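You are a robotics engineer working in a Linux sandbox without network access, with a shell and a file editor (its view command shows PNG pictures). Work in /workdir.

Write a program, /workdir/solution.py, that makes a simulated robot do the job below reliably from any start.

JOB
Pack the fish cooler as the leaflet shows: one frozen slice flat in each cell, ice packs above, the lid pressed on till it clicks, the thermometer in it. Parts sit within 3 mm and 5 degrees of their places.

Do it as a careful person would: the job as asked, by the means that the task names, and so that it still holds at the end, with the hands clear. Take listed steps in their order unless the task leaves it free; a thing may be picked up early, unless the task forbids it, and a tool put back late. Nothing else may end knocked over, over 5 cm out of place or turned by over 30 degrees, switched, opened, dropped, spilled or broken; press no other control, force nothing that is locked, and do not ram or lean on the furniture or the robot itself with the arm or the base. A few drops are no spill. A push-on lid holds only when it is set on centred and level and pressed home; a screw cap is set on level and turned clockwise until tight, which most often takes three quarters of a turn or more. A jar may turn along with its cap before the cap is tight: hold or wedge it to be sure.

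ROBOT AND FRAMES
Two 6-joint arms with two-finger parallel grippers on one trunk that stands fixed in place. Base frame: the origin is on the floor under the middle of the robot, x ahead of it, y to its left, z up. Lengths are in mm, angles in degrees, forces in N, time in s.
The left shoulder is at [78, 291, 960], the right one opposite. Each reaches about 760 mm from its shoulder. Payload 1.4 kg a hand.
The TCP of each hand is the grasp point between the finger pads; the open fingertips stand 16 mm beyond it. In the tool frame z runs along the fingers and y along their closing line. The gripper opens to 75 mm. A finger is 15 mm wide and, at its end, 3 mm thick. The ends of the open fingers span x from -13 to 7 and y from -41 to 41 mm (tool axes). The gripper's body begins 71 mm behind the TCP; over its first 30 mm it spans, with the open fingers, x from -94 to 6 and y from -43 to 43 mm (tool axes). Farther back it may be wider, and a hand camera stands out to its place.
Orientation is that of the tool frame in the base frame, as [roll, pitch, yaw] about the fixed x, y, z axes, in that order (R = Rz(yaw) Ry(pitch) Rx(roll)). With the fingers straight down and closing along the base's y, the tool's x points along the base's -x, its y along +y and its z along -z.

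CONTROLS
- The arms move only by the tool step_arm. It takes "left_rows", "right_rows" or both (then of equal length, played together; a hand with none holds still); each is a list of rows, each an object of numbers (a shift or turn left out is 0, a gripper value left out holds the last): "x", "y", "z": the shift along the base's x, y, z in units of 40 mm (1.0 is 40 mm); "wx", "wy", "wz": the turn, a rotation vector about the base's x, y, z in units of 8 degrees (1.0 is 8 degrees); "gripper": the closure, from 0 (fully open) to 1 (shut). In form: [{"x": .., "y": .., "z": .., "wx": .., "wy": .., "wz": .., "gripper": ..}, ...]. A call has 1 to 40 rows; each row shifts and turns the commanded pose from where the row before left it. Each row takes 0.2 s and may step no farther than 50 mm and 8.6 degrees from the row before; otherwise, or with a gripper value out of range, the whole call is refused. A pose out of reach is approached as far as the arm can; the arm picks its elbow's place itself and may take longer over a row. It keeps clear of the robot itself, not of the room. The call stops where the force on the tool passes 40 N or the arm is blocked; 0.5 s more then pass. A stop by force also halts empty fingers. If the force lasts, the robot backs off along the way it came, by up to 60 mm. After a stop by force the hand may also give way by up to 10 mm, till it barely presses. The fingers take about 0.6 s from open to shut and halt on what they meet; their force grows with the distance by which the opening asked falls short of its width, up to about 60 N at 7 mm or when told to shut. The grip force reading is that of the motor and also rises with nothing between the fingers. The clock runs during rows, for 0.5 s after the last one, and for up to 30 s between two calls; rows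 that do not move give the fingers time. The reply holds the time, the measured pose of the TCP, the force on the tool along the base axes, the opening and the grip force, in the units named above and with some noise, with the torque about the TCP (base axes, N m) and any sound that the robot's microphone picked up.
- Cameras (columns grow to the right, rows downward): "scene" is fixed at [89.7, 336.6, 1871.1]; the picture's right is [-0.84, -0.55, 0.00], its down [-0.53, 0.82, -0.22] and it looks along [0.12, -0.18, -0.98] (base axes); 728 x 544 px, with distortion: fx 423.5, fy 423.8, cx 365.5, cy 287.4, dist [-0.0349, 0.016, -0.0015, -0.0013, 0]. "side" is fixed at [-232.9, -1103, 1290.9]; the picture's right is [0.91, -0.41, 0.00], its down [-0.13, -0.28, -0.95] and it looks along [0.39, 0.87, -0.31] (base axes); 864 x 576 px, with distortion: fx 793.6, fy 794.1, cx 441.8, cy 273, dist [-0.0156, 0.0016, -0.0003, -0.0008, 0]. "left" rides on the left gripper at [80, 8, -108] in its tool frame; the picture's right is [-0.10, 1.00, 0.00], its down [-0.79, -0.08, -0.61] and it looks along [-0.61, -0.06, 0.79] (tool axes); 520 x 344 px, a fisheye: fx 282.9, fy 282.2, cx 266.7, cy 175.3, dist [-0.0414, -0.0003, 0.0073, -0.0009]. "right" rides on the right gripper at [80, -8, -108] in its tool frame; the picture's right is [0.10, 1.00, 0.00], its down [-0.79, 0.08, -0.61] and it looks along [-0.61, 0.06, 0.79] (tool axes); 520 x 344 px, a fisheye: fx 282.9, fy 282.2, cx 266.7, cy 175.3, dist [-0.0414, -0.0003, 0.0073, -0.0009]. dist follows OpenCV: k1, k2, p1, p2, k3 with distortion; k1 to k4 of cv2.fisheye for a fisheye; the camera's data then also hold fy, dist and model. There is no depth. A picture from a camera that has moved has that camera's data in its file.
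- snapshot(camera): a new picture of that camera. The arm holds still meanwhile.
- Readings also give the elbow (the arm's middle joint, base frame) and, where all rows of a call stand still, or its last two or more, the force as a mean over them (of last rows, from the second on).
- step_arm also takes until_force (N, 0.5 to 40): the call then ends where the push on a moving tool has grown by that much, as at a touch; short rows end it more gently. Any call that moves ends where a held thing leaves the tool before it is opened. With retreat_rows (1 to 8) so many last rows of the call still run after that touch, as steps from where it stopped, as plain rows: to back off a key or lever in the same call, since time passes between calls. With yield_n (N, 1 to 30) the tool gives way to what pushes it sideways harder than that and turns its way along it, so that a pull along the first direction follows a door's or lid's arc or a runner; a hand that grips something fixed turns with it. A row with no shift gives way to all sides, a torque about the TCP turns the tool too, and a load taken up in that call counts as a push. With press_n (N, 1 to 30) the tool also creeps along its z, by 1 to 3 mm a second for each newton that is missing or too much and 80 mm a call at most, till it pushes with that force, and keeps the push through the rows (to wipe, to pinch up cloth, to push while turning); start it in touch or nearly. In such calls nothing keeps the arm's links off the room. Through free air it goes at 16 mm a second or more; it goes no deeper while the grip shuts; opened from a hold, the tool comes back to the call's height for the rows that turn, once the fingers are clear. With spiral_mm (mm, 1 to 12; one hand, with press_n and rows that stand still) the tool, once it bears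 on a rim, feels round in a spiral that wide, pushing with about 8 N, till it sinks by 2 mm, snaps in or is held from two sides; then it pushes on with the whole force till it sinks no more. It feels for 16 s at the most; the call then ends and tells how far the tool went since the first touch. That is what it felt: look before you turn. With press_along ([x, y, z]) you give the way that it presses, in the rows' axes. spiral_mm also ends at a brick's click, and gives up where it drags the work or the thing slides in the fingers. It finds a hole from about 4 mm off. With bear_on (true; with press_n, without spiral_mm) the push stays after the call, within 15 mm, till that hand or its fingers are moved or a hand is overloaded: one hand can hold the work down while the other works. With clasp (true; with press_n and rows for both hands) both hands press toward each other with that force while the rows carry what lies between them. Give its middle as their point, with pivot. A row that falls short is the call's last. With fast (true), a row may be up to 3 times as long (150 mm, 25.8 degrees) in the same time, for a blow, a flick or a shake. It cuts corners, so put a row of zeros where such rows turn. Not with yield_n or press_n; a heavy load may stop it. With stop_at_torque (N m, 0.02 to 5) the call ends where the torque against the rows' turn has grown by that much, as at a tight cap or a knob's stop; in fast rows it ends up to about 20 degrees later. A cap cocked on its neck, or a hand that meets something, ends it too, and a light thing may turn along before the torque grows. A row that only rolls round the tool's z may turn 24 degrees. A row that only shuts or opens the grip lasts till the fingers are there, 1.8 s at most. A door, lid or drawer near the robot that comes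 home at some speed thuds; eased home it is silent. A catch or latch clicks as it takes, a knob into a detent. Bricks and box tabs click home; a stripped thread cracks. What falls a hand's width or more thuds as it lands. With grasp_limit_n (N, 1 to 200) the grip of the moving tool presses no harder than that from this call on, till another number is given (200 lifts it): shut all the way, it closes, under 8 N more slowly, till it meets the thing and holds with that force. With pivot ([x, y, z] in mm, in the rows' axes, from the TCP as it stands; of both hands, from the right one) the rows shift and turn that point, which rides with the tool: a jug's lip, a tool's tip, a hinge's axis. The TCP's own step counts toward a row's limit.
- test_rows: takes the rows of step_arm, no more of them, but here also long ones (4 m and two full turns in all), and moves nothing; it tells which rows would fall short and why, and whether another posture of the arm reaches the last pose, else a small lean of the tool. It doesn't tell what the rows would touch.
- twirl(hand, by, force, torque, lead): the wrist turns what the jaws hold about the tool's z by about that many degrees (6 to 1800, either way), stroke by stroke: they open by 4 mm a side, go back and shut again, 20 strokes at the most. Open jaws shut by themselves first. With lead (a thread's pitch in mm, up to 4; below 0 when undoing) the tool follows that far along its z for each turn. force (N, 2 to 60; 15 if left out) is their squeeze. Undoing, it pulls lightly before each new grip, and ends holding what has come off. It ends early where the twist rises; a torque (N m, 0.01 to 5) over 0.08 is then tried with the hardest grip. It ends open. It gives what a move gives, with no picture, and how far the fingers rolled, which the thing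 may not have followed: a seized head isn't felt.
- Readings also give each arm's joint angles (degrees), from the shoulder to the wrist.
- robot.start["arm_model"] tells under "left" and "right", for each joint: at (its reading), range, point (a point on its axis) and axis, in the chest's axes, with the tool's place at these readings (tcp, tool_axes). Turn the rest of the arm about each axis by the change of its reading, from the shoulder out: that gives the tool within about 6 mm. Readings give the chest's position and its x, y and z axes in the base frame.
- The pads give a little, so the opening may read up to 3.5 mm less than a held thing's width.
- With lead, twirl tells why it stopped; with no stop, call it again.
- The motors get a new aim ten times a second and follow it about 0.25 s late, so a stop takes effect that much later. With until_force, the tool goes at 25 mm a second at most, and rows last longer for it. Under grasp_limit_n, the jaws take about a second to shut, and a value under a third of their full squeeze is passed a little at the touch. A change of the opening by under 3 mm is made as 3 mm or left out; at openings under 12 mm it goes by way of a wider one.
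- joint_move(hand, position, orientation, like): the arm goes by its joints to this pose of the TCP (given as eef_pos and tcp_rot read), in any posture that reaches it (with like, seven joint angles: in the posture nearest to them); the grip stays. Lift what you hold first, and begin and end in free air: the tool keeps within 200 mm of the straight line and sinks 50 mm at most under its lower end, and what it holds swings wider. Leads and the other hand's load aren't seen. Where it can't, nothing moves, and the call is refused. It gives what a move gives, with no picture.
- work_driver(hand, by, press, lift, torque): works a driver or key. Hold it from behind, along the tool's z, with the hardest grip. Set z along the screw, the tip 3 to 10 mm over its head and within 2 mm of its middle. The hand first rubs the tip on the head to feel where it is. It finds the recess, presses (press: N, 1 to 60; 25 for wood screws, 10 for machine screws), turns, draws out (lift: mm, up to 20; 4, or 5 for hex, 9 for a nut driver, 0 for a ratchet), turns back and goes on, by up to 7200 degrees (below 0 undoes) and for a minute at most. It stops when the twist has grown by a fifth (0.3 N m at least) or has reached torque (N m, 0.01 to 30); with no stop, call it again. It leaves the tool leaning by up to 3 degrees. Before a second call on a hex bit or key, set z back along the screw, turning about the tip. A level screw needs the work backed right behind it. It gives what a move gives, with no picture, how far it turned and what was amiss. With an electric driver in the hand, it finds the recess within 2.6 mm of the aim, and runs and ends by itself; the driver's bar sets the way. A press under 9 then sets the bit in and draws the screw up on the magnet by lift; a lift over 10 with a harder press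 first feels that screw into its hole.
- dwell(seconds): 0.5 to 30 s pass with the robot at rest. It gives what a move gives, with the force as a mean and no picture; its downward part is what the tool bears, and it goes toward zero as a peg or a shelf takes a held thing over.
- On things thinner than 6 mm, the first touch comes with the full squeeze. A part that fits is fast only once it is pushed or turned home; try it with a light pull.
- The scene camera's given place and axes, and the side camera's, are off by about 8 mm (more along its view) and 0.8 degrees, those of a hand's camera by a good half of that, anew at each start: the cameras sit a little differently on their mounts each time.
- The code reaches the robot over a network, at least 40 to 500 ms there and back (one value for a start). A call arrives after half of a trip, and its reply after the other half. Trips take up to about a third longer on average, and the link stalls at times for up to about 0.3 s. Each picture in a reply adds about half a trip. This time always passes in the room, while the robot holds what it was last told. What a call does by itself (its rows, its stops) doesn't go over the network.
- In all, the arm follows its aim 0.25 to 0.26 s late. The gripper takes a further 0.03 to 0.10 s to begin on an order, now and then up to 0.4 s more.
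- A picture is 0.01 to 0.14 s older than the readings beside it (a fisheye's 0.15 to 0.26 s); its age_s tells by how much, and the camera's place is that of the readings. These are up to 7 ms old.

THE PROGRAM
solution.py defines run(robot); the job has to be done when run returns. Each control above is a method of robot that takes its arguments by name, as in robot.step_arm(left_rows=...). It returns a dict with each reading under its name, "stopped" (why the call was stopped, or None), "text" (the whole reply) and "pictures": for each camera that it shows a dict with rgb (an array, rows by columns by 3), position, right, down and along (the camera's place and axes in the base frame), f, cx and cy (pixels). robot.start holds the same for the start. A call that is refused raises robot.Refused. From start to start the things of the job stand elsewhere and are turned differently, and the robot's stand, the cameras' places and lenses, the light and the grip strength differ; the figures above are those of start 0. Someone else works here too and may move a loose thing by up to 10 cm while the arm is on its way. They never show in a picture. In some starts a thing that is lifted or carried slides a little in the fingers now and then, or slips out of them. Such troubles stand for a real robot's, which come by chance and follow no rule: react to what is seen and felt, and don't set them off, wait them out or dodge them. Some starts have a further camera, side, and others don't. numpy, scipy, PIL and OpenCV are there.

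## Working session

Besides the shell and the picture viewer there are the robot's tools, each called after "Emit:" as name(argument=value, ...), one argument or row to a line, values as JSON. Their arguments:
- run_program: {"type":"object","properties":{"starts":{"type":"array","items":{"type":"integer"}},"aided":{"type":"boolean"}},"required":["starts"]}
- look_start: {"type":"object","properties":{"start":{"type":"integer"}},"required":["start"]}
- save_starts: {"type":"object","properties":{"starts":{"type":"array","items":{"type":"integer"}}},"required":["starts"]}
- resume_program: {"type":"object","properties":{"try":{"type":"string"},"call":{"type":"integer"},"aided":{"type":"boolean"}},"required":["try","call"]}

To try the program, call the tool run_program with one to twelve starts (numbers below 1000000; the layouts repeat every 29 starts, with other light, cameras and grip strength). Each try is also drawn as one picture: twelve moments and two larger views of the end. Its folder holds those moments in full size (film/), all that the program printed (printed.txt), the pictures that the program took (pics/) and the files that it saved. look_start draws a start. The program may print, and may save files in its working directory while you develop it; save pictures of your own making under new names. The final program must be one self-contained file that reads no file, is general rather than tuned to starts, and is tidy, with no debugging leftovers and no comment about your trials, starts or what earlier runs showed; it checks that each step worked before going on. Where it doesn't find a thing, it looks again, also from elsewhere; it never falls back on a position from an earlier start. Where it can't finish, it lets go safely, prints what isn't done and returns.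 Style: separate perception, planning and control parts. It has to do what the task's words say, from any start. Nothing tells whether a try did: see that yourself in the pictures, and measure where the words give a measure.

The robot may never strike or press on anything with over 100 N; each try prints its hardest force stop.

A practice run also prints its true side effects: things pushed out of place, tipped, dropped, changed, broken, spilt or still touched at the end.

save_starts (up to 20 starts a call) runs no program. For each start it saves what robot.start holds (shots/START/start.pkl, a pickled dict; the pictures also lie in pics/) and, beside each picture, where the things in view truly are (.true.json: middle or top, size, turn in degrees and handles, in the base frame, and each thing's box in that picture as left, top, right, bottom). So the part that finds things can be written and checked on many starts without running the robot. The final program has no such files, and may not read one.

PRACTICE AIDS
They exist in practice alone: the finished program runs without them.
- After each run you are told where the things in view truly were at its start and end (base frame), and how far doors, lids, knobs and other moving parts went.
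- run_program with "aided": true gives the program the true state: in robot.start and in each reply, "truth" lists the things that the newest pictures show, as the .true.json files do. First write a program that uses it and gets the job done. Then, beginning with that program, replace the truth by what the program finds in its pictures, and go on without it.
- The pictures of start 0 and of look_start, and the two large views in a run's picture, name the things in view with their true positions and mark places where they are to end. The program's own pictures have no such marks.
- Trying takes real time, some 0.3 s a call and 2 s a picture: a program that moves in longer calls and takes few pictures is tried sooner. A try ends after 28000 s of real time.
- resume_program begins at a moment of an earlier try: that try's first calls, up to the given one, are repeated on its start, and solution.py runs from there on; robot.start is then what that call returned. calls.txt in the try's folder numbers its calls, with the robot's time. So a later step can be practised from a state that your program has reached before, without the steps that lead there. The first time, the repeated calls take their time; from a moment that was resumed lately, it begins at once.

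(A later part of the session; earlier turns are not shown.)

View /workdir/v/a.png

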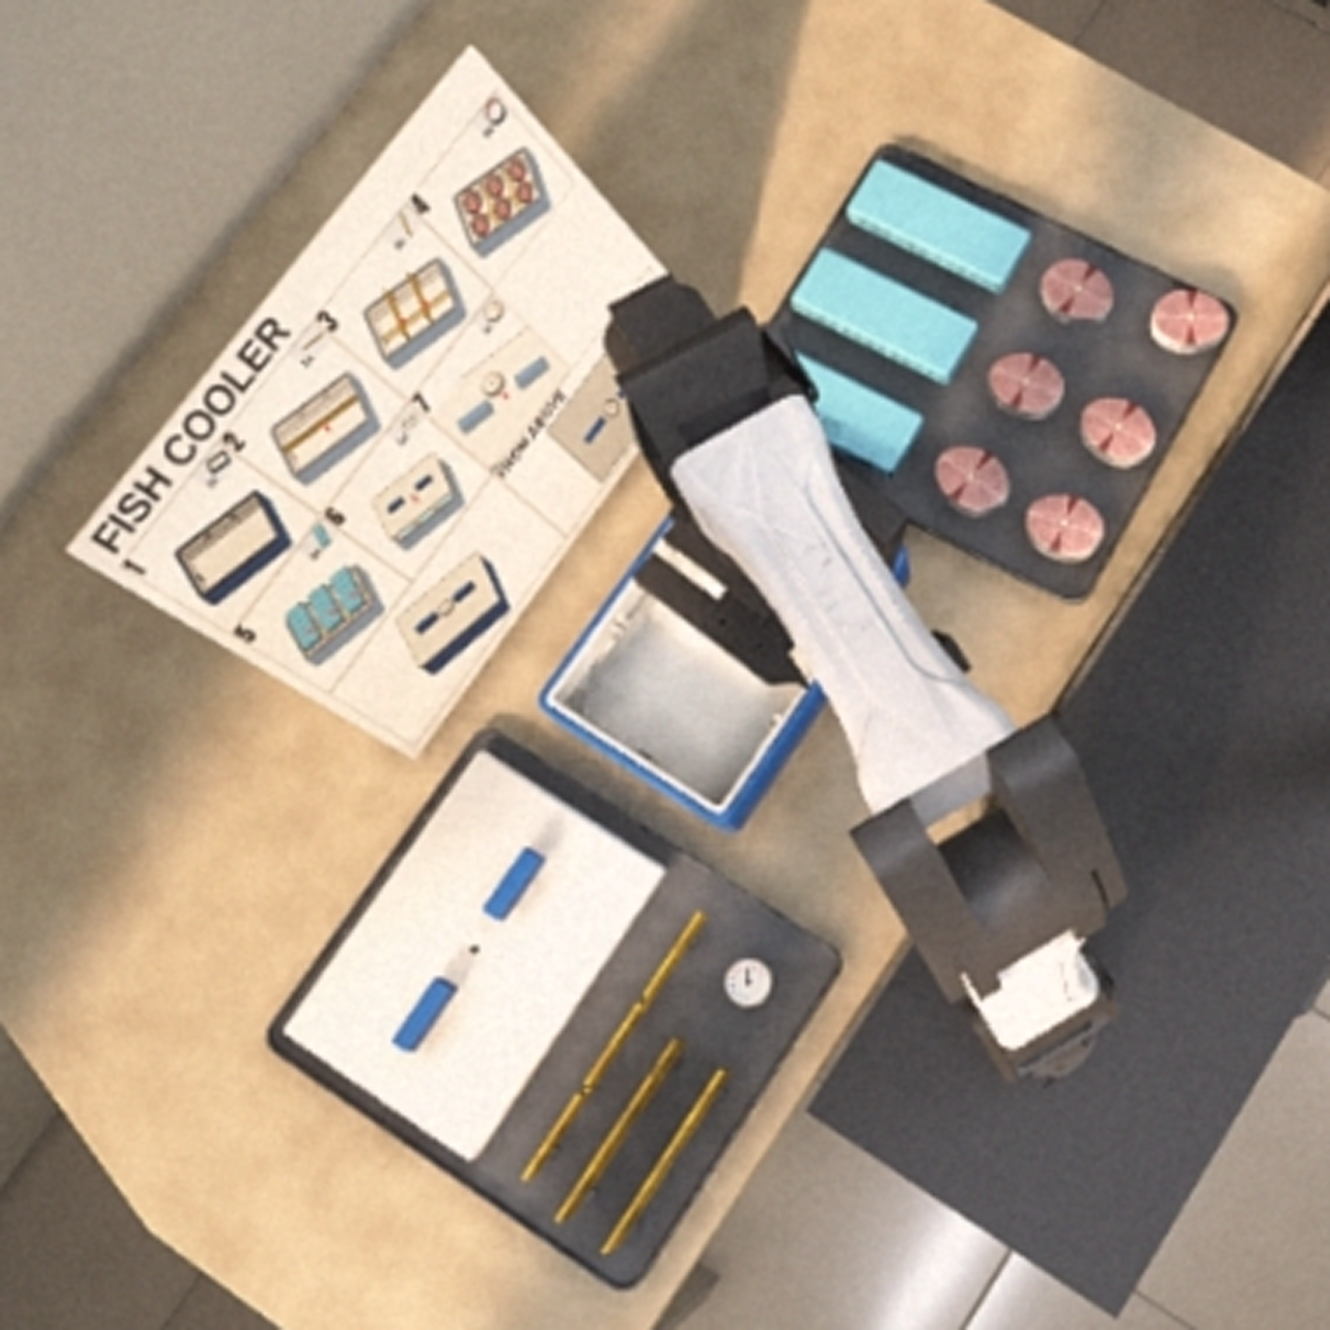

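View /workdir/v/b.png

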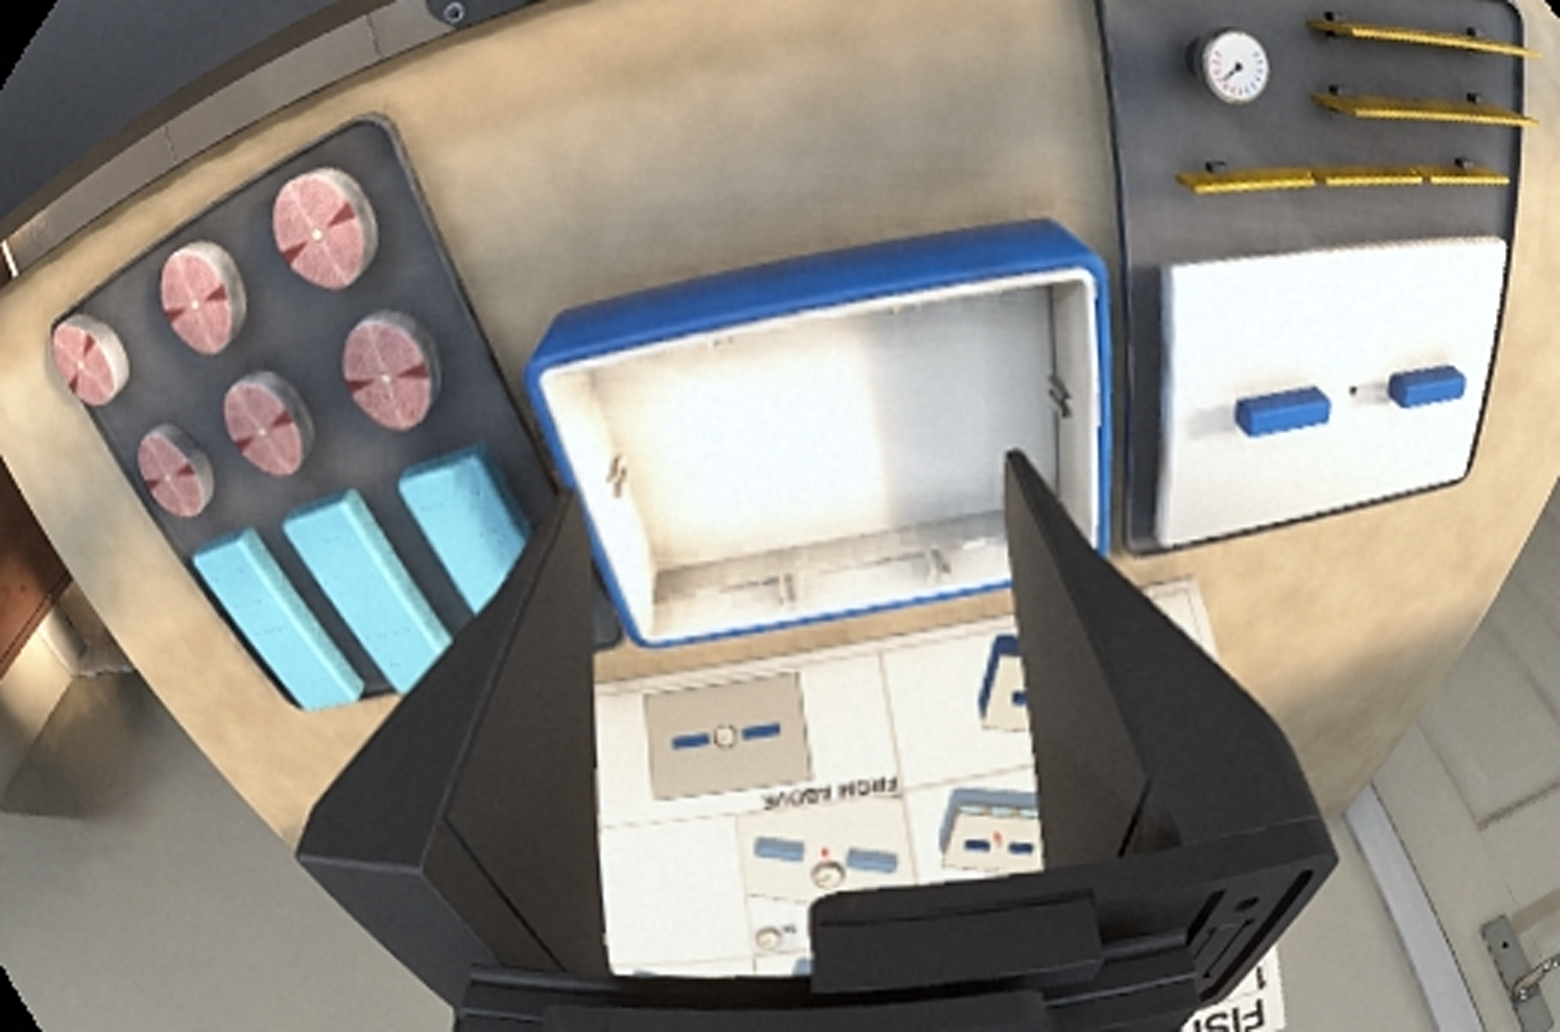

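View /workdir/v/c.png

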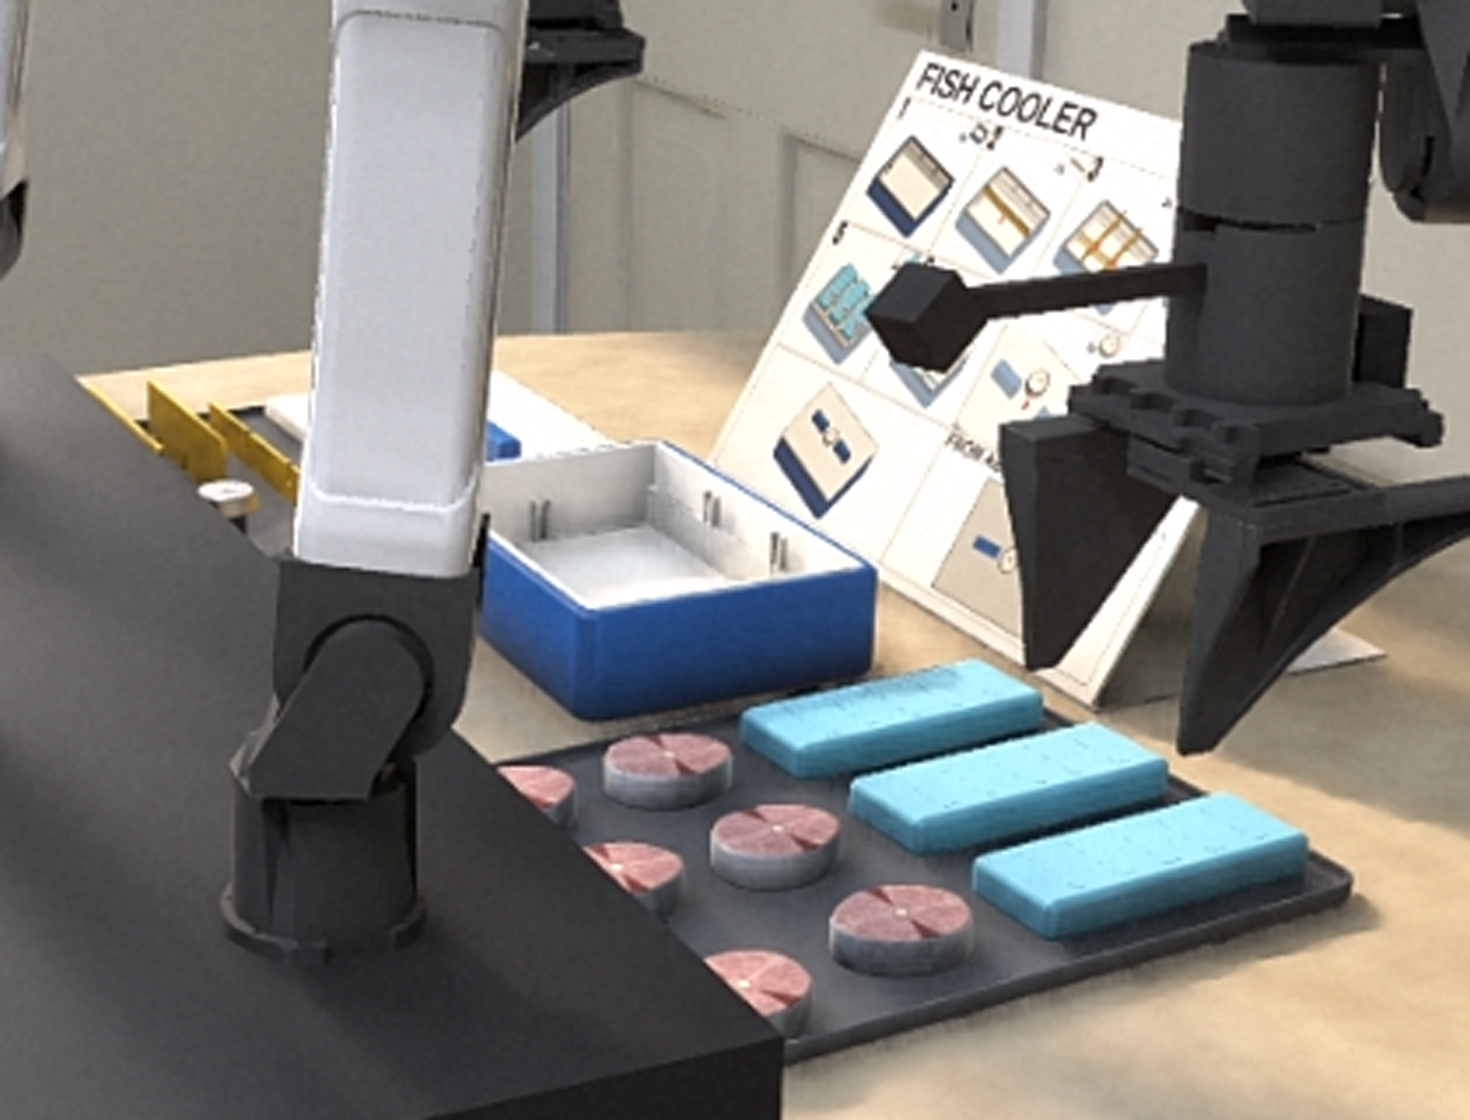

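```bash
cd /workdir; python3 -c "
import json,pickle,glob
for s in range(40):
    th={}
    best=[]
    for c in ['scene','side','left','right']:
        try: t=json.load(open(f'shots/{s}/pics/000_{c}.true.json'))['things']
        except: continue
        for x in t:
            k=(x['name'],tuple(x['centre']))
            th[k]=x
    st=pickle.load(open(f'shots/{s}/start.pkl','rb'))
    print('==',s,list(st['pictures']),st['left_eef_pos'],st['right_eef_pos'],st['chest position'], st['pictures']['scene']['position'], st['pictures']['scene']['rgb'].shape,st['pictures']['left']['rgb'].shape)
    if s<12 or s==29:
      for k,x in th.items(): print('   ',x['name'],x['centre'],x['size'],x['yaw'],x['foot_top_z'], {a:b for a,b in x.items() if a not in ('name','centre','size','yaw','tilt','foot_top_z','box')})
" | cut -c1-220 | head -150
```

```text
== 0 ['scene', 'right', 'left', 'side'] [289.5, 168.3, 1013.0] [275.2, -441.1, 968.0] [0.1, -0.1, 960.0] [  89.7  336.6 1871.1] (544, 728, 3) (344, 520, 3)
    blue cooler base [415.0, 180.0, 771.0] [252.0, 174.0, 62.0] -90.0 [740.0, 802.0] {}
    long divider [314.0, 478.0, 756.0] [226.0, 3.0, 24.0] -89.0 [744.0, 768.0] {}
    cross divider [273.0, 523.0, 765.0] [148.0, 3.0, 42.0] -89.0 [744.0, 786.0] {}
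    cross divider [233.0, 523.0, 765.0] [148.0, 3.0, 42.0] -89.0 [744.0, 786.0] {}
    frozen fish slice [249.0, -39.0, 753.0] [50.0, 62.0, 18.0] -78.0 [744.0, 762.0] {}
    frozen fish slice [256.0, -130.0, 753.0] [50.0, 62.0, 18.0] -92.0 [744.0, 762.0] {}
    frozen fish slice [256.0, -243.0, 753.0] [50.0, 62.0, 18.0] 120.0 [744.0, 762.0] {}
    frozen fish slice [331.0, -32.0, 753.0] [50.0, 62.0, 18.0] -95.0 [744.0, 762.0] {}
    frozen fish slice [338.0, -124.0, 753.0] [50.0, 62.0, 18.0] -81.0 [744.0, 762.0] {}
    frozen fish slice [346.0, -215.0, 753.0] [50.0, 62.0, 18.0] 90.0 [744.0, 762.0] {}
    ice pack [461.0, -22.0, 754.0] [56.0, 147.0, 20.0] -86.0 [744.0, 764.0] {}
    ice pack [468.0, -114.0, 754.0] [56.0, 147.0, 20.0] -86.0 [744.0, 764.0] {}
    ice pack [475.0, -206.0, 754.0] [56.0, 147.0, 20.0] -86.0 [744.0, 764.0] {}
    round thermometer [255.0, 388.0, 761.0] [36.0, 36.0, 28.0] -89.0 [747.0, 775.0] {}
    white cooler lid [442.0, 480.0, 762.0] [252.0, 174.0, 36.0] -89.0 [744.0, 780.0] {}
    right fish tray [382.0, -121.0, 745.0] [290.0, 340.0, 11.0] -86.0 [740.0, 751.0] {}
== 1 ['scene', 'right', 'left', 'side'] [281.4, 277.7, 972.9] [272.4, 20.7, 991.0] [0.0, -0.1, 959.9] [ 118.6  396.7 1872.1] (544, 728, 3) (344, 520, 3)
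    blue cooler base [406.0, 290.0, 771.0] [252.0, 174.0, 62.0] 172.0 [740.0, 802.0] {}
    long divider [332.0, 580.0, 756.0] [226.0, 3.0, 24.0] -90.0 [744.0, 768.0] {}
    cross divider [292.0, 625.0, 765.0] [148.0, 3.0, 42.0] -90.0 [744.0, 786.0] {}
    cross divider [252.0, 625.0, 765.0] [148.0, 3.0, 42.0] -90.0 [744.0, 786.0] {}
    frozen fish slice [258.0, 89.0, 753.0] [50.0, 62.0, 18.0] -86.0 [744.0, 762.0] {}
    frozen fish slice [262.0, 13.0, 753.0] [50.0, 62.0, 18.0] -4.0 [744.0, 762.0] {}
    frozen fish slice [246.0, -95.0, 753.0] [50.0, 62.0, 18.0] -91.0 [744.0, 762.0] {}
    frozen fish slice [341.0, 84.0, 753.0] [50.0, 62.0, 18.0] -103.0 [744.0, 762.0] {}
    frozen fish slice [335.0, -8.0, 753.0] [50.0, 62.0, 18.0] -89.0 [744.0, 762.0] {}
    frozen fish slice [330.0, -99.0, 753.0] [50.0, 62.0, 18.0] 82.0 [744.0, 762.0] {}
    ice pack [471.0, 76.0, 754.0] [56.0, 147.0, 20.0] -94.0 [744.0, 764.0] {}
    ice pack [465.0, -16.0, 754.0] [56.0, 147.0, 20.0] -94.0 [744.0, 764.0] {}
    ice pack [459.0, -108.0, 754.0] [56.0, 147.0, 20.0] -94.0 [744.0, 764.0] {}
    round thermometer [272.0, 490.0, 761.0] [36.0, 36.0, 28.0] -90.0 [747.0, 775.0] {}
    white cooler lid [460.0, 580.0, 762.0] [252.0, 174.0, 36.0] -90.0 [744.0, 780.0] {}
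    right fish tray [378.0, -10.0, 745.0] [290.0, 340.0, 11.0] -94.0 [740.0, 751.0] {}
== 2 ['scene', 'right', 'left', 'side'] [297.3, 147.1, 971.4] [303.3, -138.4, 971.5] [-0.0, -0.0, 959.8] [ 521.    41.3 2231.4] (544, 728, 3) (344, 520, 3)
    blue cooler base [488.0, 119.0, 771.0] [252.0, 174.0, 62.0] -79.0 [740.0, 802.0] {}
    long divider [370.0, 430.0, 756.0] [226.0, 3.0, 24.0] -91.0 [744.0, 768.0] {}
    cross divider [331.0, 475.0, 765.0] [148.0, 3.0, 42.0] -91.0 [744.0, 786.0] {}
    cross divider [291.0, 476.0, 765.0] [148.0, 3.0, 42.0] -91.0 [744.0, 786.0] {}
    frozen fish slice [291.0, -98.0, 753.0] [50.0, 62.0, 18.0] -81.0 [744.0, 762.0] {}
    frozen fish slice [292.0, -190.0, 753.0] [50.0, 62.0, 18.0] -95.0 [744.0, 762.0] {}
    frozen fish slice [293.0, -282.0, 753.0] [50.0, 62.0, 18.0] -86.0 [744.0, 762.0] {}
    frozen fish slice [374.0, -97.0, 753.0] [50.0, 62.0, 18.0] -98.0 [744.0, 762.0] {}
    frozen fish slice [375.0, -189.0, 753.0] [50.0, 62.0, 18.0] -84.0 [744.0, 762.0] {}
    frozen fish slice [376.0, -280.0, 753.0] [50.0, 62.0, 18.0] 87.0 [744.0, 762.0] {}
    ice pack [504.0, -95.0, 754.0] [56.0, 147.0, 20.0] -89.0 [744.0, 764.0] {}
    ice pack [505.0, -187.0, 754.0] [56.0, 147.0, 20.0] -89.0 [744.0, 764.0] {}
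    ice pack [506.0, -279.0, 754.0] [56.0, 147.0, 20.0] -89.0 [744.0, 764.0] {}
    round thermometer [308.0, 341.0, 761.0] [36.0, 36.0, 28.0] -91.0 [747.0, 775.0] {}
    white cooler lid [498.0, 427.0, 762.0] [252.0, 174.0, 36.0] -91.0 [744.0, 780.0] {}
    right fish tray [418.0, -188.0, 745.0] [290.0, 340.0, 11.0] -89.0 [740.0, 751.0] {}
== 3 ['scene', 'right', 'left', 'side'] [293.5, 158.8, 999.8] [273.2, -453.7, 970.0] [-0.1, -0.1, 959.8] [  66.1  480.2 2175.5] (544, 728, 3) (344, 520, 3)
    blue cooler base [525.0, 175.0, 771.0] [252.0, 174.0, 62.0] -96.0 [740.0, 802.0] {}
    long divider [413.0, 478.0, 756.0] [226.0, 3.0, 24.0] -91.0 [744.0, 768.0] {}
    cross divider [374.0, 524.0, 765.0] [148.0, 3.0, 42.0] -91.0 [744.0, 786.0] {}
    cross divider [334.0, 525.0, 765.0] [148.0, 3.0, 42.0] -91.0 [744.0, 786.0] {}
    frozen fish slice [351.0, -60.0, 753.0] [50.0, 62.0, 18.0] -79.0 [744.0, 762.0] {}
    frozen fish slice [357.0, -151.0, 753.0] [50.0, 62.0, 18.0] -93.0 [744.0, 762.0] {}
    frozen fish slice [362.0, -243.0, 753.0] [50.0, 62.0, 18.0] -84.0 [744.0, 762.0] {}
    frozen fish slice [434.0, -55.0, 753.0] [50.0, 62.0, 18.0] -96.0 [744.0, 762.0] {}
    frozen fish slice [439.0, -147.0, 753.0] [50.0, 62.0, 18.0] -82.0 [744.0, 762.0] {}
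    frozen fish slice [446.0, -238.0, 753.0] [50.0, 62.0, 18.0] 89.0 [744.0, 762.0] {}
    ice pack [564.0, -47.0, 754.0] [56.0, 147.0, 20.0] -87.0 [744.0, 764.0] {}
    ice pack [570.0, -139.0, 754.0] [56.0, 147.0, 20.0] -87.0 [744.0, 764.0] {}
    ice pack [575.0, -230.0, 754.0] [56.0, 147.0, 20.0] -87.0 [744.0, 764.0] {}
    round thermometer [351.0, 390.0, 761.0] [36.0, 36.0, 28.0] -91.0 [747.0, 775.0] {}
    white cooler lid [541.0, 475.0, 762.0] [252.0, 174.0, 36.0] -91.0 [744.0, 780.0] {}
    right fish tray [483.0, -144.0, 745.0] [290.0, 340.0, 11.0] -87.0 [740.0, 751.0] {}
== 4 ['scene', 'right', 'left', 'side'] [284.3, 174.7, 1028.1] [318.3, -102.4, 971.2] [0.1, -0.1, 960.0] [ 337.2  273.7 1903.5] (544, 728, 3) (344, 520, 3)
    blue cooler base [441.0, 169.0, 771.0] [252.0, 174.0, 62.0] -82.0 [740.0, 802.0] {}
    long divider [311.0, 492.0, 756.0] [226.0, 3.0, 24.0] -90.0 [744.0, 768.0] {}
    cross divider [271.0, 537.0, 765.0] [148.0, 3.0, 42.0] -90.0 [744.0, 786.0] {}
    cross divider [231.0, 537.0, 765.0] [148.0, 3.0, 42.0] -90.0 [744.0, 786.0] {}
    frozen fish slice [246.0, -47.0, 753.0] [50.0, 62.0, 18.0] -81.0 [744.0, 762.0] {}
    frozen fish slice [248.0, -139.0, 753.0] [50.0, 62.0, 18.0] -95.0 [744.0, 762.0] {}
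    frozen fish slice [251.0, -231.0, 753.0] [50.0, 62.0, 18.0] -86.0 [744.0, 762.0] {}
    frozen fish slice [329.0, -45.0, 753.0] [50.0, 62.0, 18.0] -98.0 [744.0, 762.0] {}
    frozen fish slice [331.0, -137.0, 753.0] [50.0, 62.0, 18.0] -84.0 [744.0, 762.0] {}
    frozen fish slice [334.0, -229.0, 753.0] [50.0, 62.0, 18.0] 87.0 [744.0, 762.0] {}
    ice pack [460.0, -42.0, 754.0] [56.0, 147.0, 20.0] -89.0 [744.0, 764.0] {}
    ice pack [462.0, -134.0, 754.0] [56.0, 147.0, 20.0] -89.0 [744.0, 764.0] {}
    ice pack [464.0, -226.0, 754.0] [56.0, 147.0, 20.0] -89.0 [744.0, 764.0] {}
    round thermometer [252.0, 402.0, 761.0] [36.0, 36.0, 28.0] -90.0 [747.0, 775.0] {}
    white cooler lid [439.0, 493.0, 762.0] [252.0, 174.0, 36.0] -90.0 [744.0, 780.0] {}
    right fish tray [375.0, -136.0, 745.0] [290.0, 340.0, 11.0] -89.0 [740.0, 751.0] {}
== 5 ['scene', 'right', 'left', 'side'] [266.3, 455.7, 970.1] [306.3, -139.8, 974.0] [-0.1, 0.2, 960.0] [ 683.   -44.8 2207.8] (544, 728, 3) (344, 520, 3)
    blue cooler base [595.0, 130.0, 771.0] [252.0, 174.0, 62.0] -92.0 [740.0, 802.0] {}
    long divider [475.0, 431.0, 756.0] [226.0, 3.0, 24.0] -88.0 [744.0, 768.0] {}
    cross divider [434.0, 475.0, 765.0] [148.0, 3.0, 42.0] -88.0 [744.0, 786.0] {}
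    cross divider [394.0, 474.0, 765.0] [148.0, 3.0, 42.0] -88.0 [744.0, 786.0] {}
    frozen fish slice [403.0, -93.0, 753.0] [50.0, 62.0, 18.0] -82.0 [744.0, 762.0] {}
    frozen fish slice [404.0, -185.0, 753.0] [50.0, 62.0, 18.0] -96.0 [744.0, 762.0] {}
    frozen fish slice [390.0, -293.0, 753.0] [50.0, 62.0, 18.0] 150.0 [744.0, 762.0] {}
    frozen fish slice [486.0, -92.0, 753.0] [50.0, 62.0, 18.0] -99.0 [744.0, 762.0] {}
    frozen fish slice [487.0, -184.0, 753.0] [50.0, 62.0, 18.0] -85.0 [744.0, 762.0] {}
    frozen fish slice [489.0, -276.0, 753.0] [50.0, 62.0, 18.0] 86.0 [744.0, 762.0] {}
    ice pack [617.0, -91.0, 754.0] [56.0, 147.0, 20.0] -90.0 [744.0, 764.0] {}
    ice pack [618.0, -183.0, 754.0] [56.0, 147.0, 20.0] -90.0 [744.0, 764.0] {}
    ice pack [618.0, -275.0, 754.0] [56.0, 147.0, 20.0] -90.0 [744.0, 764.0] {}
    round thermometer [418.0, 339.0, 761.0] [36.0, 36.0, 28.0] -88.0 [747.0, 775.0] {}
    white cooler lid [603.0, 435.0, 762.0] [252.0, 174.0, 36.0] -88.0 [744.0, 780.0] {}
    right fish tray [530.0, -184.0, 745.0] [290.0, 340.0, 11.0] -90.0 [740.0, 751.0] {}
== 6 ['scene', 'right', 'left', 'side'] [311.6, 117.4, 972.0] [259.2, -469.9, 1022.3] [0.0, -0.1, 959.9] [ 436.9  173.1 1902.9] (544, 728, 3) (344, 520, 3)
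    blue cooler base [580.0, 126.0, 771.0] [252.0, 174.0, 62.0] -91.0 [740.0, 802.0] {}
    long divider [457.0, 417.0, 756.0] [226.0, 3.0, 24.0] -90.0 [744.0, 768.0] {}
    cross divider [417.0, 462.0, 765.0] [148.0, 3.0, 42.0] -90.0 [744.0, 786.0] {}
    cross divider [377.0, 462.0, 765.0] [148.0, 3.0, 42.0] -90.0 [744.0, 786.0] {}
    frozen fish slice [413.0, -77.0, 753.0] [50.0, 62.0, 18.0] -85.0 [744.0, 762.0] {}
    frozen fish slice [408.0, -169.0, 753.0] [50.0, 62.0, 18.0] -99.0 [744.0, 762.0] {}
    frozen fish slice [403.0, -261.0, 753.0] [50.0, 62.0, 18.0] -90.0 [744.0, 762.0] {}
    frozen fish slice [495.0, -81.0, 753.0] [50.0, 62.0, 18.0] -102.0 [744.0, 762.0] {}
    frozen fish slice [491.0, -173.0, 753.0] [50.0, 62.0, 18.0] -88.0 [744.0, 762.0] {}
    frozen fish slice [486.0, -265.0, 753.0] [50.0, 62.0, 18.0] 83.0 [744.0, 762.0] {}
    ice pack [626.0, -88.0, 754.0] [56.0, 147.0, 20.0] -93.0 [744.0, 764.0] {}
    ice pack [621.0, -180.0, 754.0] [56.0, 147.0, 20.0] -93.0 [744.0, 764.0] {}
    ice pack [616.0, -272.0, 754.0] [56.0, 147.0, 20.0] -93.0 [744.0, 764.0] {}
    round thermometer [397.0, 327.0, 761.0] [36.0, 36.0, 28.0] -90.0 [747.0, 775.0] {}
    white cooler lid [585.0, 417.0, 762.0] [252.0, 174.0, 36.0] -90.0 [744.0, 780.0] {}
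    left fish tray [517.0, 417.0, 752.0] [290.0, 340.0, 24.0] -90.0 [740.0, 764.0] {}
== 7 ['scene', 'right', 'left', 'side'] [268.3, 452.0, 1015.2] [309.1, -125.8, 971.1] [0.0, -0.1, 959.9] [ 104.2  104.2 1873.7] (544, 728, 3) (344, 520, 3)
    blue cooler base [466.0, 123.0, 771.0] [252.0, 174.0, 62.0] -80.0 [740.0, 802.0] {}
    long divider [377.0, 430.0, 756.0] [226.0, 3.0, 24.0] -90.0 [744.0, 768.0] {}
    cross divider [338.0, 475.0, 765.0] [148.0, 3.0, 42.0] -90.0 [744.0, 786.0] {}
    cross divider [298.0, 475.0, 765.0] [148.0, 3.0, 42.0] -90.0 [744.0, 786.0] {}
    frozen fish slice [307.0, -93.0, 753.0] [50.0, 62.0, 18.0] -85.0 [744.0, 762.0] {}
    frozen fish slice [289.0, -189.0, 753.0] [50.0, 62.0, 18.0] 178.0 [744.0, 762.0] {}
    frozen fish slice [298.0, -277.0, 753.0] [50.0, 62.0, 18.0] -90.0 [744.0, 762.0] {}
    frozen fish slice [390.0, -97.0, 753.0] [50.0, 62.0, 18.0] -102.0 [744.0, 762.0] {}
    frozen fish slice [386.0, -189.0, 753.0] [50.0, 62.0, 18.0] -88.0 [744.0, 762.0] {}
    frozen fish slice [382.0, -280.0, 753.0] [50.0, 62.0, 18.0] 83.0 [744.0, 762.0] {}
    ice pack [520.0, -103.0, 754.0] [56.0, 147.0, 20.0] -93.0 [744.0, 764.0] {}
    ice pack [516.0, -195.0, 754.0] [56.0, 147.0, 20.0] -93.0 [744.0, 764.0] {}
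    ice pack [511.0, -287.0, 754.0] [56.0, 147.0, 20.0] -93.0 [744.0, 764.0] {}
    round thermometer [317.0, 340.0, 761.0] [36.0, 36.0, 28.0] -90.0 [747.0, 775.0] {}
    white cooler lid [505.0, 429.0, 762.0] [252.0, 174.0, 36.0] -90.0 [744.0, 780.0] {}
    right fish tray [429.0, -191.0, 745.0] [290.0, 340.0, 11.0] -93.0 [740.0, 751.0] {}
== 8 ['scene', 'right', 'left', 'side'] [312.2, 243.2, 1020.1] [267.6, -56.0, 971.0] [-0.0, -0.2, 960.0] [ 651.   215.8 1835.7] (544, 728, 3) (344, 520, 3)
    blue cooler base [476.0, 219.0, 771.0] [252.0, 174.0, 62.0] -81.0 [740.0, 802.0] {}
    long divider [366.0, 534.0, 756.0] [226.0, 3.0, 24.0] -88.0 [744.0, 768.0] {}
    cross divider [324.0, 578.0, 765.0] [148.0, 3.0, 42.0] -88.0 [744.0, 786.0] {}
    cross divider [284.0, 576.0, 765.0] [148.0, 3.0, 42.0] -88.0 [744.0, 786.0] {}
    frozen fish slice [295.0, 12.0, 753.0] [50.0, 62.0, 18.0] -83.0 [744.0, 762.0] {}
    frozen fish slice [293.0, -80.0, 753.0] [50.0, 62.0, 18.0] -97.0 [744.0, 762.0] {}
    frozen fish slice [287.0, -189.0, 753.0] [50.0, 62.0, 18.0] 31.0 [744.0, 762.0] {}
    frozen fish slice [378.0, 11.0, 753.0] [50.0, 62.0, 18.0] -100.0 [744.0, 762.0] {}
    frozen fish slice [377.0, -81.0, 753.0] [50.0, 62.0, 18.0] -86.0 [744.0, 762.0] {}
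    frozen fish slice [374.0, -157.0, 753.0] [50.0, 62.0, 18.0] -90.0 [744.0, 762.0] {}
    ice pack [508.0, 9.0, 754.0] [56.0, 147.0, 20.0] -91.0 [744.0, 764.0] {}
    ice pack [507.0, -83.0, 754.0] [56.0, 147.0, 20.0] -91.0 [744.0, 764.0] {}
    ice pack [506.0, -175.0, 754.0] [56.0, 147.0, 20.0] -91.0 [744.0, 764.0] {}
```

```bash
cd /workdir; python3 -c "
import cv2, numpy as np
for k in range(3):
    ims=[]
    for s in range(k*12,k*12+12):
        im=cv2.imread(f'shots/{s}/pics/000_scene.png')
        im=cv2.resize(im,(500,375),interpolation=cv2.INTER_AREA)
        cv2.putText(im,str(s),(5,25),0,0.9,(0,255,0),2)
        ims.append(im)
    cv2.imwrite(f'v/m{k}.png',np.vstack([np.hstack(ims[i*4:i*4+4]) for i in range(3)]))
"
```

```text
(no output)
```

View /workdir/v/m0.png

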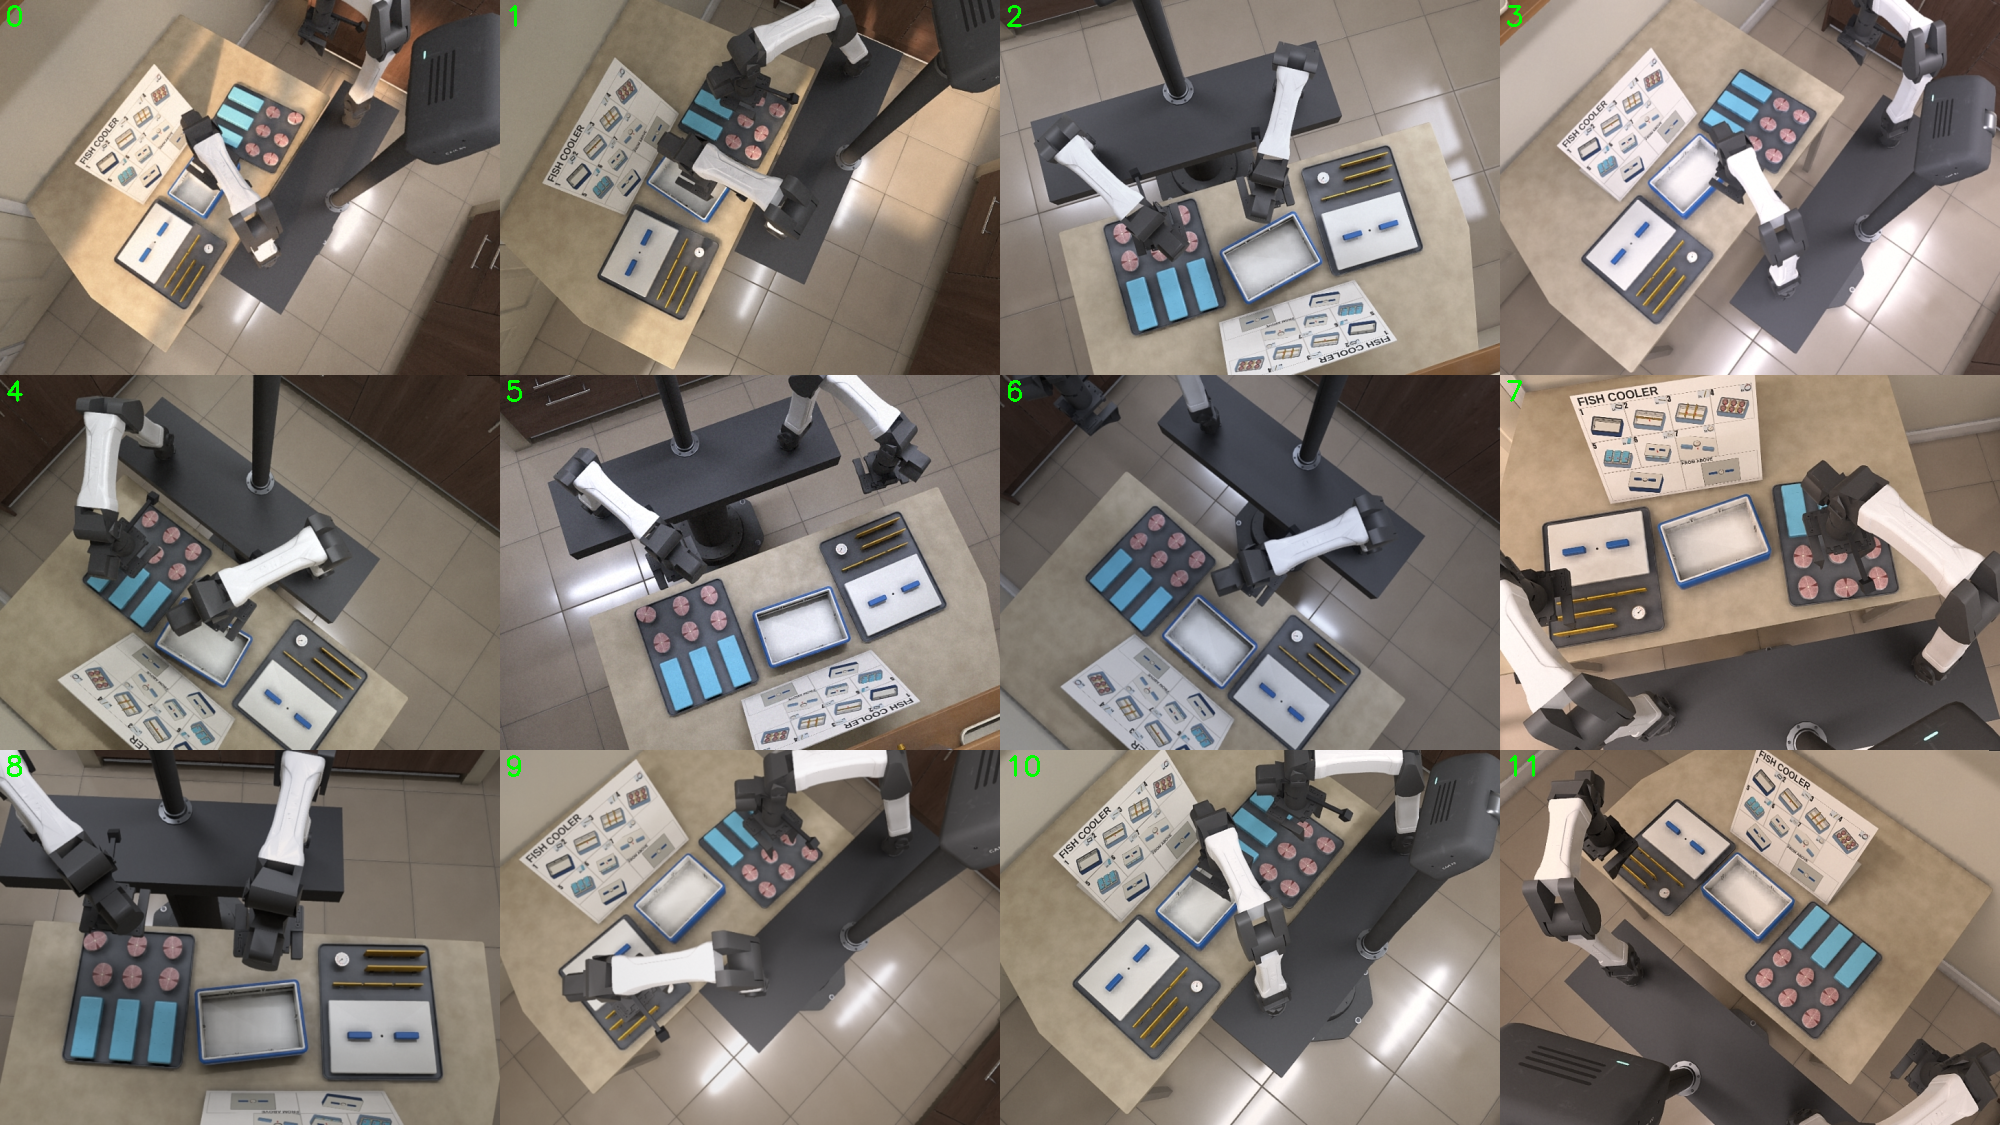

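```bash
cd /workdir; cat > /tmp/tab.py <<'E'
import json,pickle,glob,numpy as np
for s in range(40):
    th={}
    for c in ['scene','side','left','right']:
        try: t=json.load(open(f'shots/{s}/pics/000_{c}.true.json'))['things']
        except: continue
        for x in t:
            k=(x['name'],tuple(x['centre']))
            th[k]=x
    st=pickle.load(open(f'shots/{s}/start.pkl','rb'))
    def g(n): return [x for x in th.values() if n in x['name']]
    f=lambda x:'%d,%d,%d'%(x['centre'][0],x['centre'][1],x['yaw'])
    sl=np.array([x['centre'] for x in g('slice')])
    print(s,'side' in st['pictures'],'base',f(g('base')[0]),'lid',f(g('lid')[0]),'long',f(g('long')[0]),'th',f(g('thermo')[0]),'ice',[f(x) for x in g('ice pack')],'sl x',sl[:,0].min(),sl[:,0].max(),'y',sl[:,1].min(),sl[:,1].max(),len(sl),'z',g('base')[0]['foot_top_z'][0], len(th), set(tuple(x['size']) for x in th.values())-{(252.0,174.0,62.0),(226.0,3.0,24.0),(148.0,3.0,42.0),(50.0,62.0,18.0),(56.0,147.0,20.0),(36.0,36.0,28.0),(252.0,174.0,36.0),(290.0,340.0,11.0),(290.0,340.0,24.0)})
E
python3 /tmp/tab.py
```

```text
0 True base 415,180,-90 lid 442,480,-89 long 314,478,-89 th 255,388,-89 ice ['461,-22,-86', '468,-114,-86', '475,-206,-86'] sl x 249.0 346.0 y -243.0 -32.0 6 z 740.0 16 set()
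1 True base 406,290,172 lid 460,580,-90 long 332,580,-90 th 272,490,-90 ice ['471,76,-94', '465,-16,-94', '459,-108,-94'] sl x 246.0 341.0 y -99.0 89.0 6 z 740.0 16 set()
2 True base 488,119,-79 lid 498,427,-91 long 370,430,-91 th 308,341,-91 ice ['504,-95,-89', '505,-187,-89', '506,-279,-89'] sl x 291.0 376.0 y -282.0 -97.0 6 z 740.0 16 set()
3 True base 525,175,-96 lid 541,475,-91 long 413,478,-91 th 351,390,-91 ice ['564,-47,-87', '570,-139,-87', '575,-230,-87'] sl x 351.0 446.0 y -243.0 -55.0 6 z 740.0 16 set()
4 True base 441,169,-82 lid 439,493,-90 long 311,492,-90 th 252,402,-90 ice ['460,-42,-89', '462,-134,-89', '464,-226,-89'] sl x 246.0 334.0 y -231.0 -45.0 6 z 740.0 16 set()
5 True base 595,130,-92 lid 603,435,-88 long 475,431,-88 th 418,339,-88 ice ['617,-91,-90', '618,-183,-90', '618,-275,-90'] sl x 390.0 489.0 y -293.0 -92.0 6 z 740.0 16 set()
6 True base 580,126,-91 lid 585,417,-90 long 457,417,-90 th 397,327,-90 ice ['626,-88,-93', '621,-180,-93', '616,-272,-93'] sl x 403.0 495.0 y -265.0 -77.0 6 z 740.0 16 set()
7 True base 466,123,-80 lid 505,429,-90 long 377,430,-90 th 317,340,-90 ice ['520,-103,-93', '516,-195,-93', '511,-287,-93'] sl x 289.0 390.0 y -280.0 -93.0 6 z 740.0 16 set()
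8 True base 476,219,-81 lid 494,539,-88 long 366,534,-88 th 309,442,-88 ice ['508,9,-91', '507,-83,-91', '506,-175,-91'] sl x 287.0 378.0 y -189.0 12.0 6 z 740.0 16 set()
9 True base 435,272,-88 lid 442,579,-92 long 314,584,-92 th 250,497,-92 ice ['476,41,-91', '473,-51,-91', '471,-143,-91'] sl x 249.0 345.0 y -150.0 46.0 6 z 740.0 16 set()
10 True base 415,180,-90 lid 453,477,-91 long 325,478,-91 th 264,389,-91 ice ['464,-17,-89', '465,-109,-89', '466,-201,-89'] sl x 250.0 337.0 y -204.0 -19.0 6 z 740.0 16 set()
11 True base 470,226,-92 lid 498,527,-91 long 370,529,-91 th 309,440,-91 ice ['523,17,-91', '521,-75,-91', '520,-167,-91'] sl x 306.0 393.0 y -164.0 21.0 6 z 740.0 16 set()
12 True base 456,222,-87 lid 489,535,-91 long 361,537,-91 th 299,448,-91 ice ['528,-1,-91', '526,-93,-91', '524,-185,-91'] sl x 310.0 410.0 y -197.0 3.0 6 z 740.0 16 set()
13 True base 476,66,-94 lid 489,408,-91 long 361,411,-91 th 299,322,-91 ice ['524,-147,-92', '520,-239,-92', '517,-330,-92'] sl x 304.0 393.0 y -325.0 -139.0 6 z 740.0 16 set()
14 True base 458,107,-91 lid 510,430,-90 long 382,430,-90 th 322,340,-90 ice ['515,-92,-89', '517,-184,-89', '519,-276,-89'] sl x 302.0 389.0 y -280.0 -94.0 6 z 740.0 16 set()
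15 True base 407,136,-87 lid 455,433,-92 long 327,437,-92 th 264,349,-92 ice ['479,-78,-90', '479,-170,-90', '479,-262,-90'] sl x 266.0 349.0 y -262.0 -78.0 6 z 740.0 16 set()
16 True base 455,325,-173 lid 491,595,-92 long 363,599,-92 th 300,510,-92 ice ['507,82,-88', '511,-10,-88', '514,-102,-88'] sl x 294.0 380.0 y -128.0 77.0 6 z 740.0 16 set()
17 True base 533,287,-89 lid 560,580,-90 long 432,580,-90 th 372,490,-90 ice ['579,72,-90', '579,-20,-90', '579,-112,-90'] sl x 366.0 449.0 y -112.0 72.0 6 z 740.0 16 set()
18 True base 565,230,-90 lid 599,537,-87 long 471,530,-87 th 416,436,-87 ice ['617,16,-90', '617,-76,-90', '617,-168,-90'] sl x 404.0 488.0 y -168.0 16.0 6 z 740.0 16 set()
19 True base 419,277,-88 lid 451,571,-89 long 323,570,-89 th 264,479,-89 ice ['477,52,-90', '478,-40,-90', '478,-132,-90'] sl x 264.0 349.0 y -133.0 51.0 6 z 740.0 16 set()
20 True base 442,167,-90 lid 440,508,-90 long 312,507,-90 th 253,417,-90 ice ['463,-49,-89', '465,-141,-89', '467,-233,-89'] sl x 250.0 337.0 y -235.0 -52.0 6 z 740.0 16 set()
21 True base 569,308,-94 lid 599,611,-88 long 471,606,-88 th 415,513,-88 ice ['615,72,-92', '611,-20,-92', '608,-112,-92'] sl x 395.0 484.0 y -107.0 79.0 6 z 740.0 15 set()
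22 True base 518,204,-88 lid 547,534,-87 long 419,527,-87 th 364,433,-87 ice ['560,-7,-91', '558,-99,-91', '556,-191,-91'] sl x 342.0 430.0 y -198.0 -2.0 6 z 740.0 16 set()
23 True base 408,129,-94 lid 448,433,-88 long 320,429,-88 th 263,337,-88 ice ['474,-98,-90', '474,-190,-90', '473,-282,-90'] sl x 254.0 344.0 y -281.0 -97.0 6 z 740.0 16 set()
24 True base 523,185,-5 lid 545,470,-90 long 417,470,-90 th 357,379,-90 ice ['565,1,-90', '565,-91,-90', '566,-183,-90'] sl x 352.0 436.0 y -184.0 0.0 6 z 740.0 16 set()
25 True base 435,126,-87 lid 460,430,-90 long 332,430,-90 th 272,340,-90 ice ['471,-90,-90', '471,-182,-90', '471,-274,-90'] sl x 242.0 340.0 y -267.0 -90.0 6 z 740.0 16 set()
26 True base 576,71,-88 lid 599,384,-86 long 471,376,-86 th 417,282,-86 ice ['619,-137,-92', '616,-229,-92', '613,-321,-92'] sl x 400.0 489.0 y -316.0 -130.0 6 z 740.0 16 set()
27 True base 504,230,-102 lid 547,546,-87 long 420,539,-87 th 364,446,-87 ice ['556,6,-89', '557,-86,-89', '559,-178,-89'] sl x 342.0 429.0 y -182.0 3.0 6 z 740.0 16 set()
28 True base 372,135,-86 lid 401,463,-90 long 273,463,-90 th 213,373,-90 ice ['407,-99,-87', '411,-191,-87', '416,-283,-87'] sl x 194.0 286.0 y -289.0 -105.0 6 z 740.0 16 set()
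29 True base 415,180,-90 lid 442,480,-89 long 314,478,-89 th 255,388,-89 ice ['461,-22,-86', '468,-114,-86', '475,-206,-86'] sl x 249.0 346.0 y -243.0 -32.0 6 z 740.0 16 set()
30 True base 406,290,172 lid 460,580,-90 long 332,580,-90 th 272,490,-90 ice ['471,76,-94', '465,-16,-94', '459,-108,-94'] sl x 246.0 341.0 y -99.0 89.0 6 z 740.0 16 set()
31 True base 488,119,-79 lid 498,427,-91 long 370,429,-91 th 308,341,-91 ice ['504,-95,-89', '505,-187,-89', '506,-279,-89'] sl x 291.0 376.0 y -282.0 -97.0 6 z 740.0 16 set()
32 True base 525,175,-96 lid 541,475,-91 long 413,478,-91 th 351,390,-91 ice ['564,-47,-87', '570,-139,-87', '575,-230,-87'] sl x 351.0 446.0 y -243.0 -55.0 6 z 740.0 16 set()
33 True base 441,169,-82 lid 439,493,-90 long 311,492,-90 th 252,402,-90 ice ['460,-42,-89', '462,-134,-89', '464,-226,-89'] sl x 246.0 334.0 y -231.0 -45.0 6 z 740.0 16 set()
34 True base 595,130,-92 lid 603,435,-88 long 475,431,-88 th 418,339,-88 ice ['617,-91,-90', '618,-183,-90', '618,-275,-90'] sl x 390.0 489.0 y -293.0 -92.0 6 z 740.0 16 set()
35 True base 580,125,-91 lid 585,417,-90 long 457,417,-90 th 397,327,-90 ice ['626,-88,-93', '621,-180,-93', '616,-272,-93'] sl x 403.0 495.0 y -265.0 -77.0 6 z 740.0 16 set()
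36 True base 466,123,-80 lid 505,429,-90 long 377,430,-90 th 317,340,-90 ice ['520,-103,-93', '516,-195,-93', '511,-287,-93'] sl x 289.0 390.0 y -280.0 -93.0 6 z 740.0 16 set()
37 True base 476,219,-81 lid 494,539,-88 long 366,534,-88 th 309,442,-88 ice ['508,9,-91', '507,-83,-91', '506,-175,-91'] sl x 287.0 378.0 y -189.0 12.0 6 z 740.0 16 set()
38 True base 435,272,-88 lid 441,579,-92 long 314,584,-92 th 250,497,-92 ice ['475,42,-91', '473,-50,-91', '471,-142,-91'] sl x 249.0 345.0 y -150.0 46.0 6 z 740.0 16 set()
39 True base 415,180,-90 lid 453,477,-91 long 325,478,-91 th 264,389,-91 ice ['464,-17,-89', '465,-109,-89', '466,-201,-89'] sl x 250.0 337.0 y -204.0 -19.0 6 z 740.0 16 set()
```

Emit:
look_start(
  start=7,
)

```text
time_s: 0.0
left_eef_pos: [268.3, 452.0, 1015.2]
left_tcp_rot: [178.9, 0.0, -179.8]
left_force: [0.5, -0.1, 0.2]
left_ft_torque: [0.0, -0.01, 0.02]
left_grip_width: 75.0
left_finger_force: 0.0
left_joint angles: [-30.5, 4.8, 0.0, 91.5, 83.1, 90.9, -30.3]
left_elbow: [96.1, 321.0, 1223.0]
right_eef_pos: [309.1, -125.8, 971.1]
right_tcp_rot: [179.7, 0.1, -179.9]
right_force: [-0.3, -0.3, 0.5]
right_ft_torque: [-0.01, -0.03, 0.01]
right_grip_width: 75.0
right_finger_force: 0.0
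right_joint angles: [30.6, 14.9, 0.0, 89.6, 75.3, 89.8, 30.5]
right_elbow: [136.0, -255.0, 1214.9]
chest position: [0.0, -0.1, 959.9]
chest axes: [[1.0, 0.0004, 0.0], [-0.0004, 1.0, 0.0], [0.0, 0.0, 1.0]]
pictures: runs/003_start7/pics/000_scene.png, runs/003_start7/pics/000_right.png, runs/003_start7/pics/000_left.png, runs/003_start7/pics/000_side.png
```

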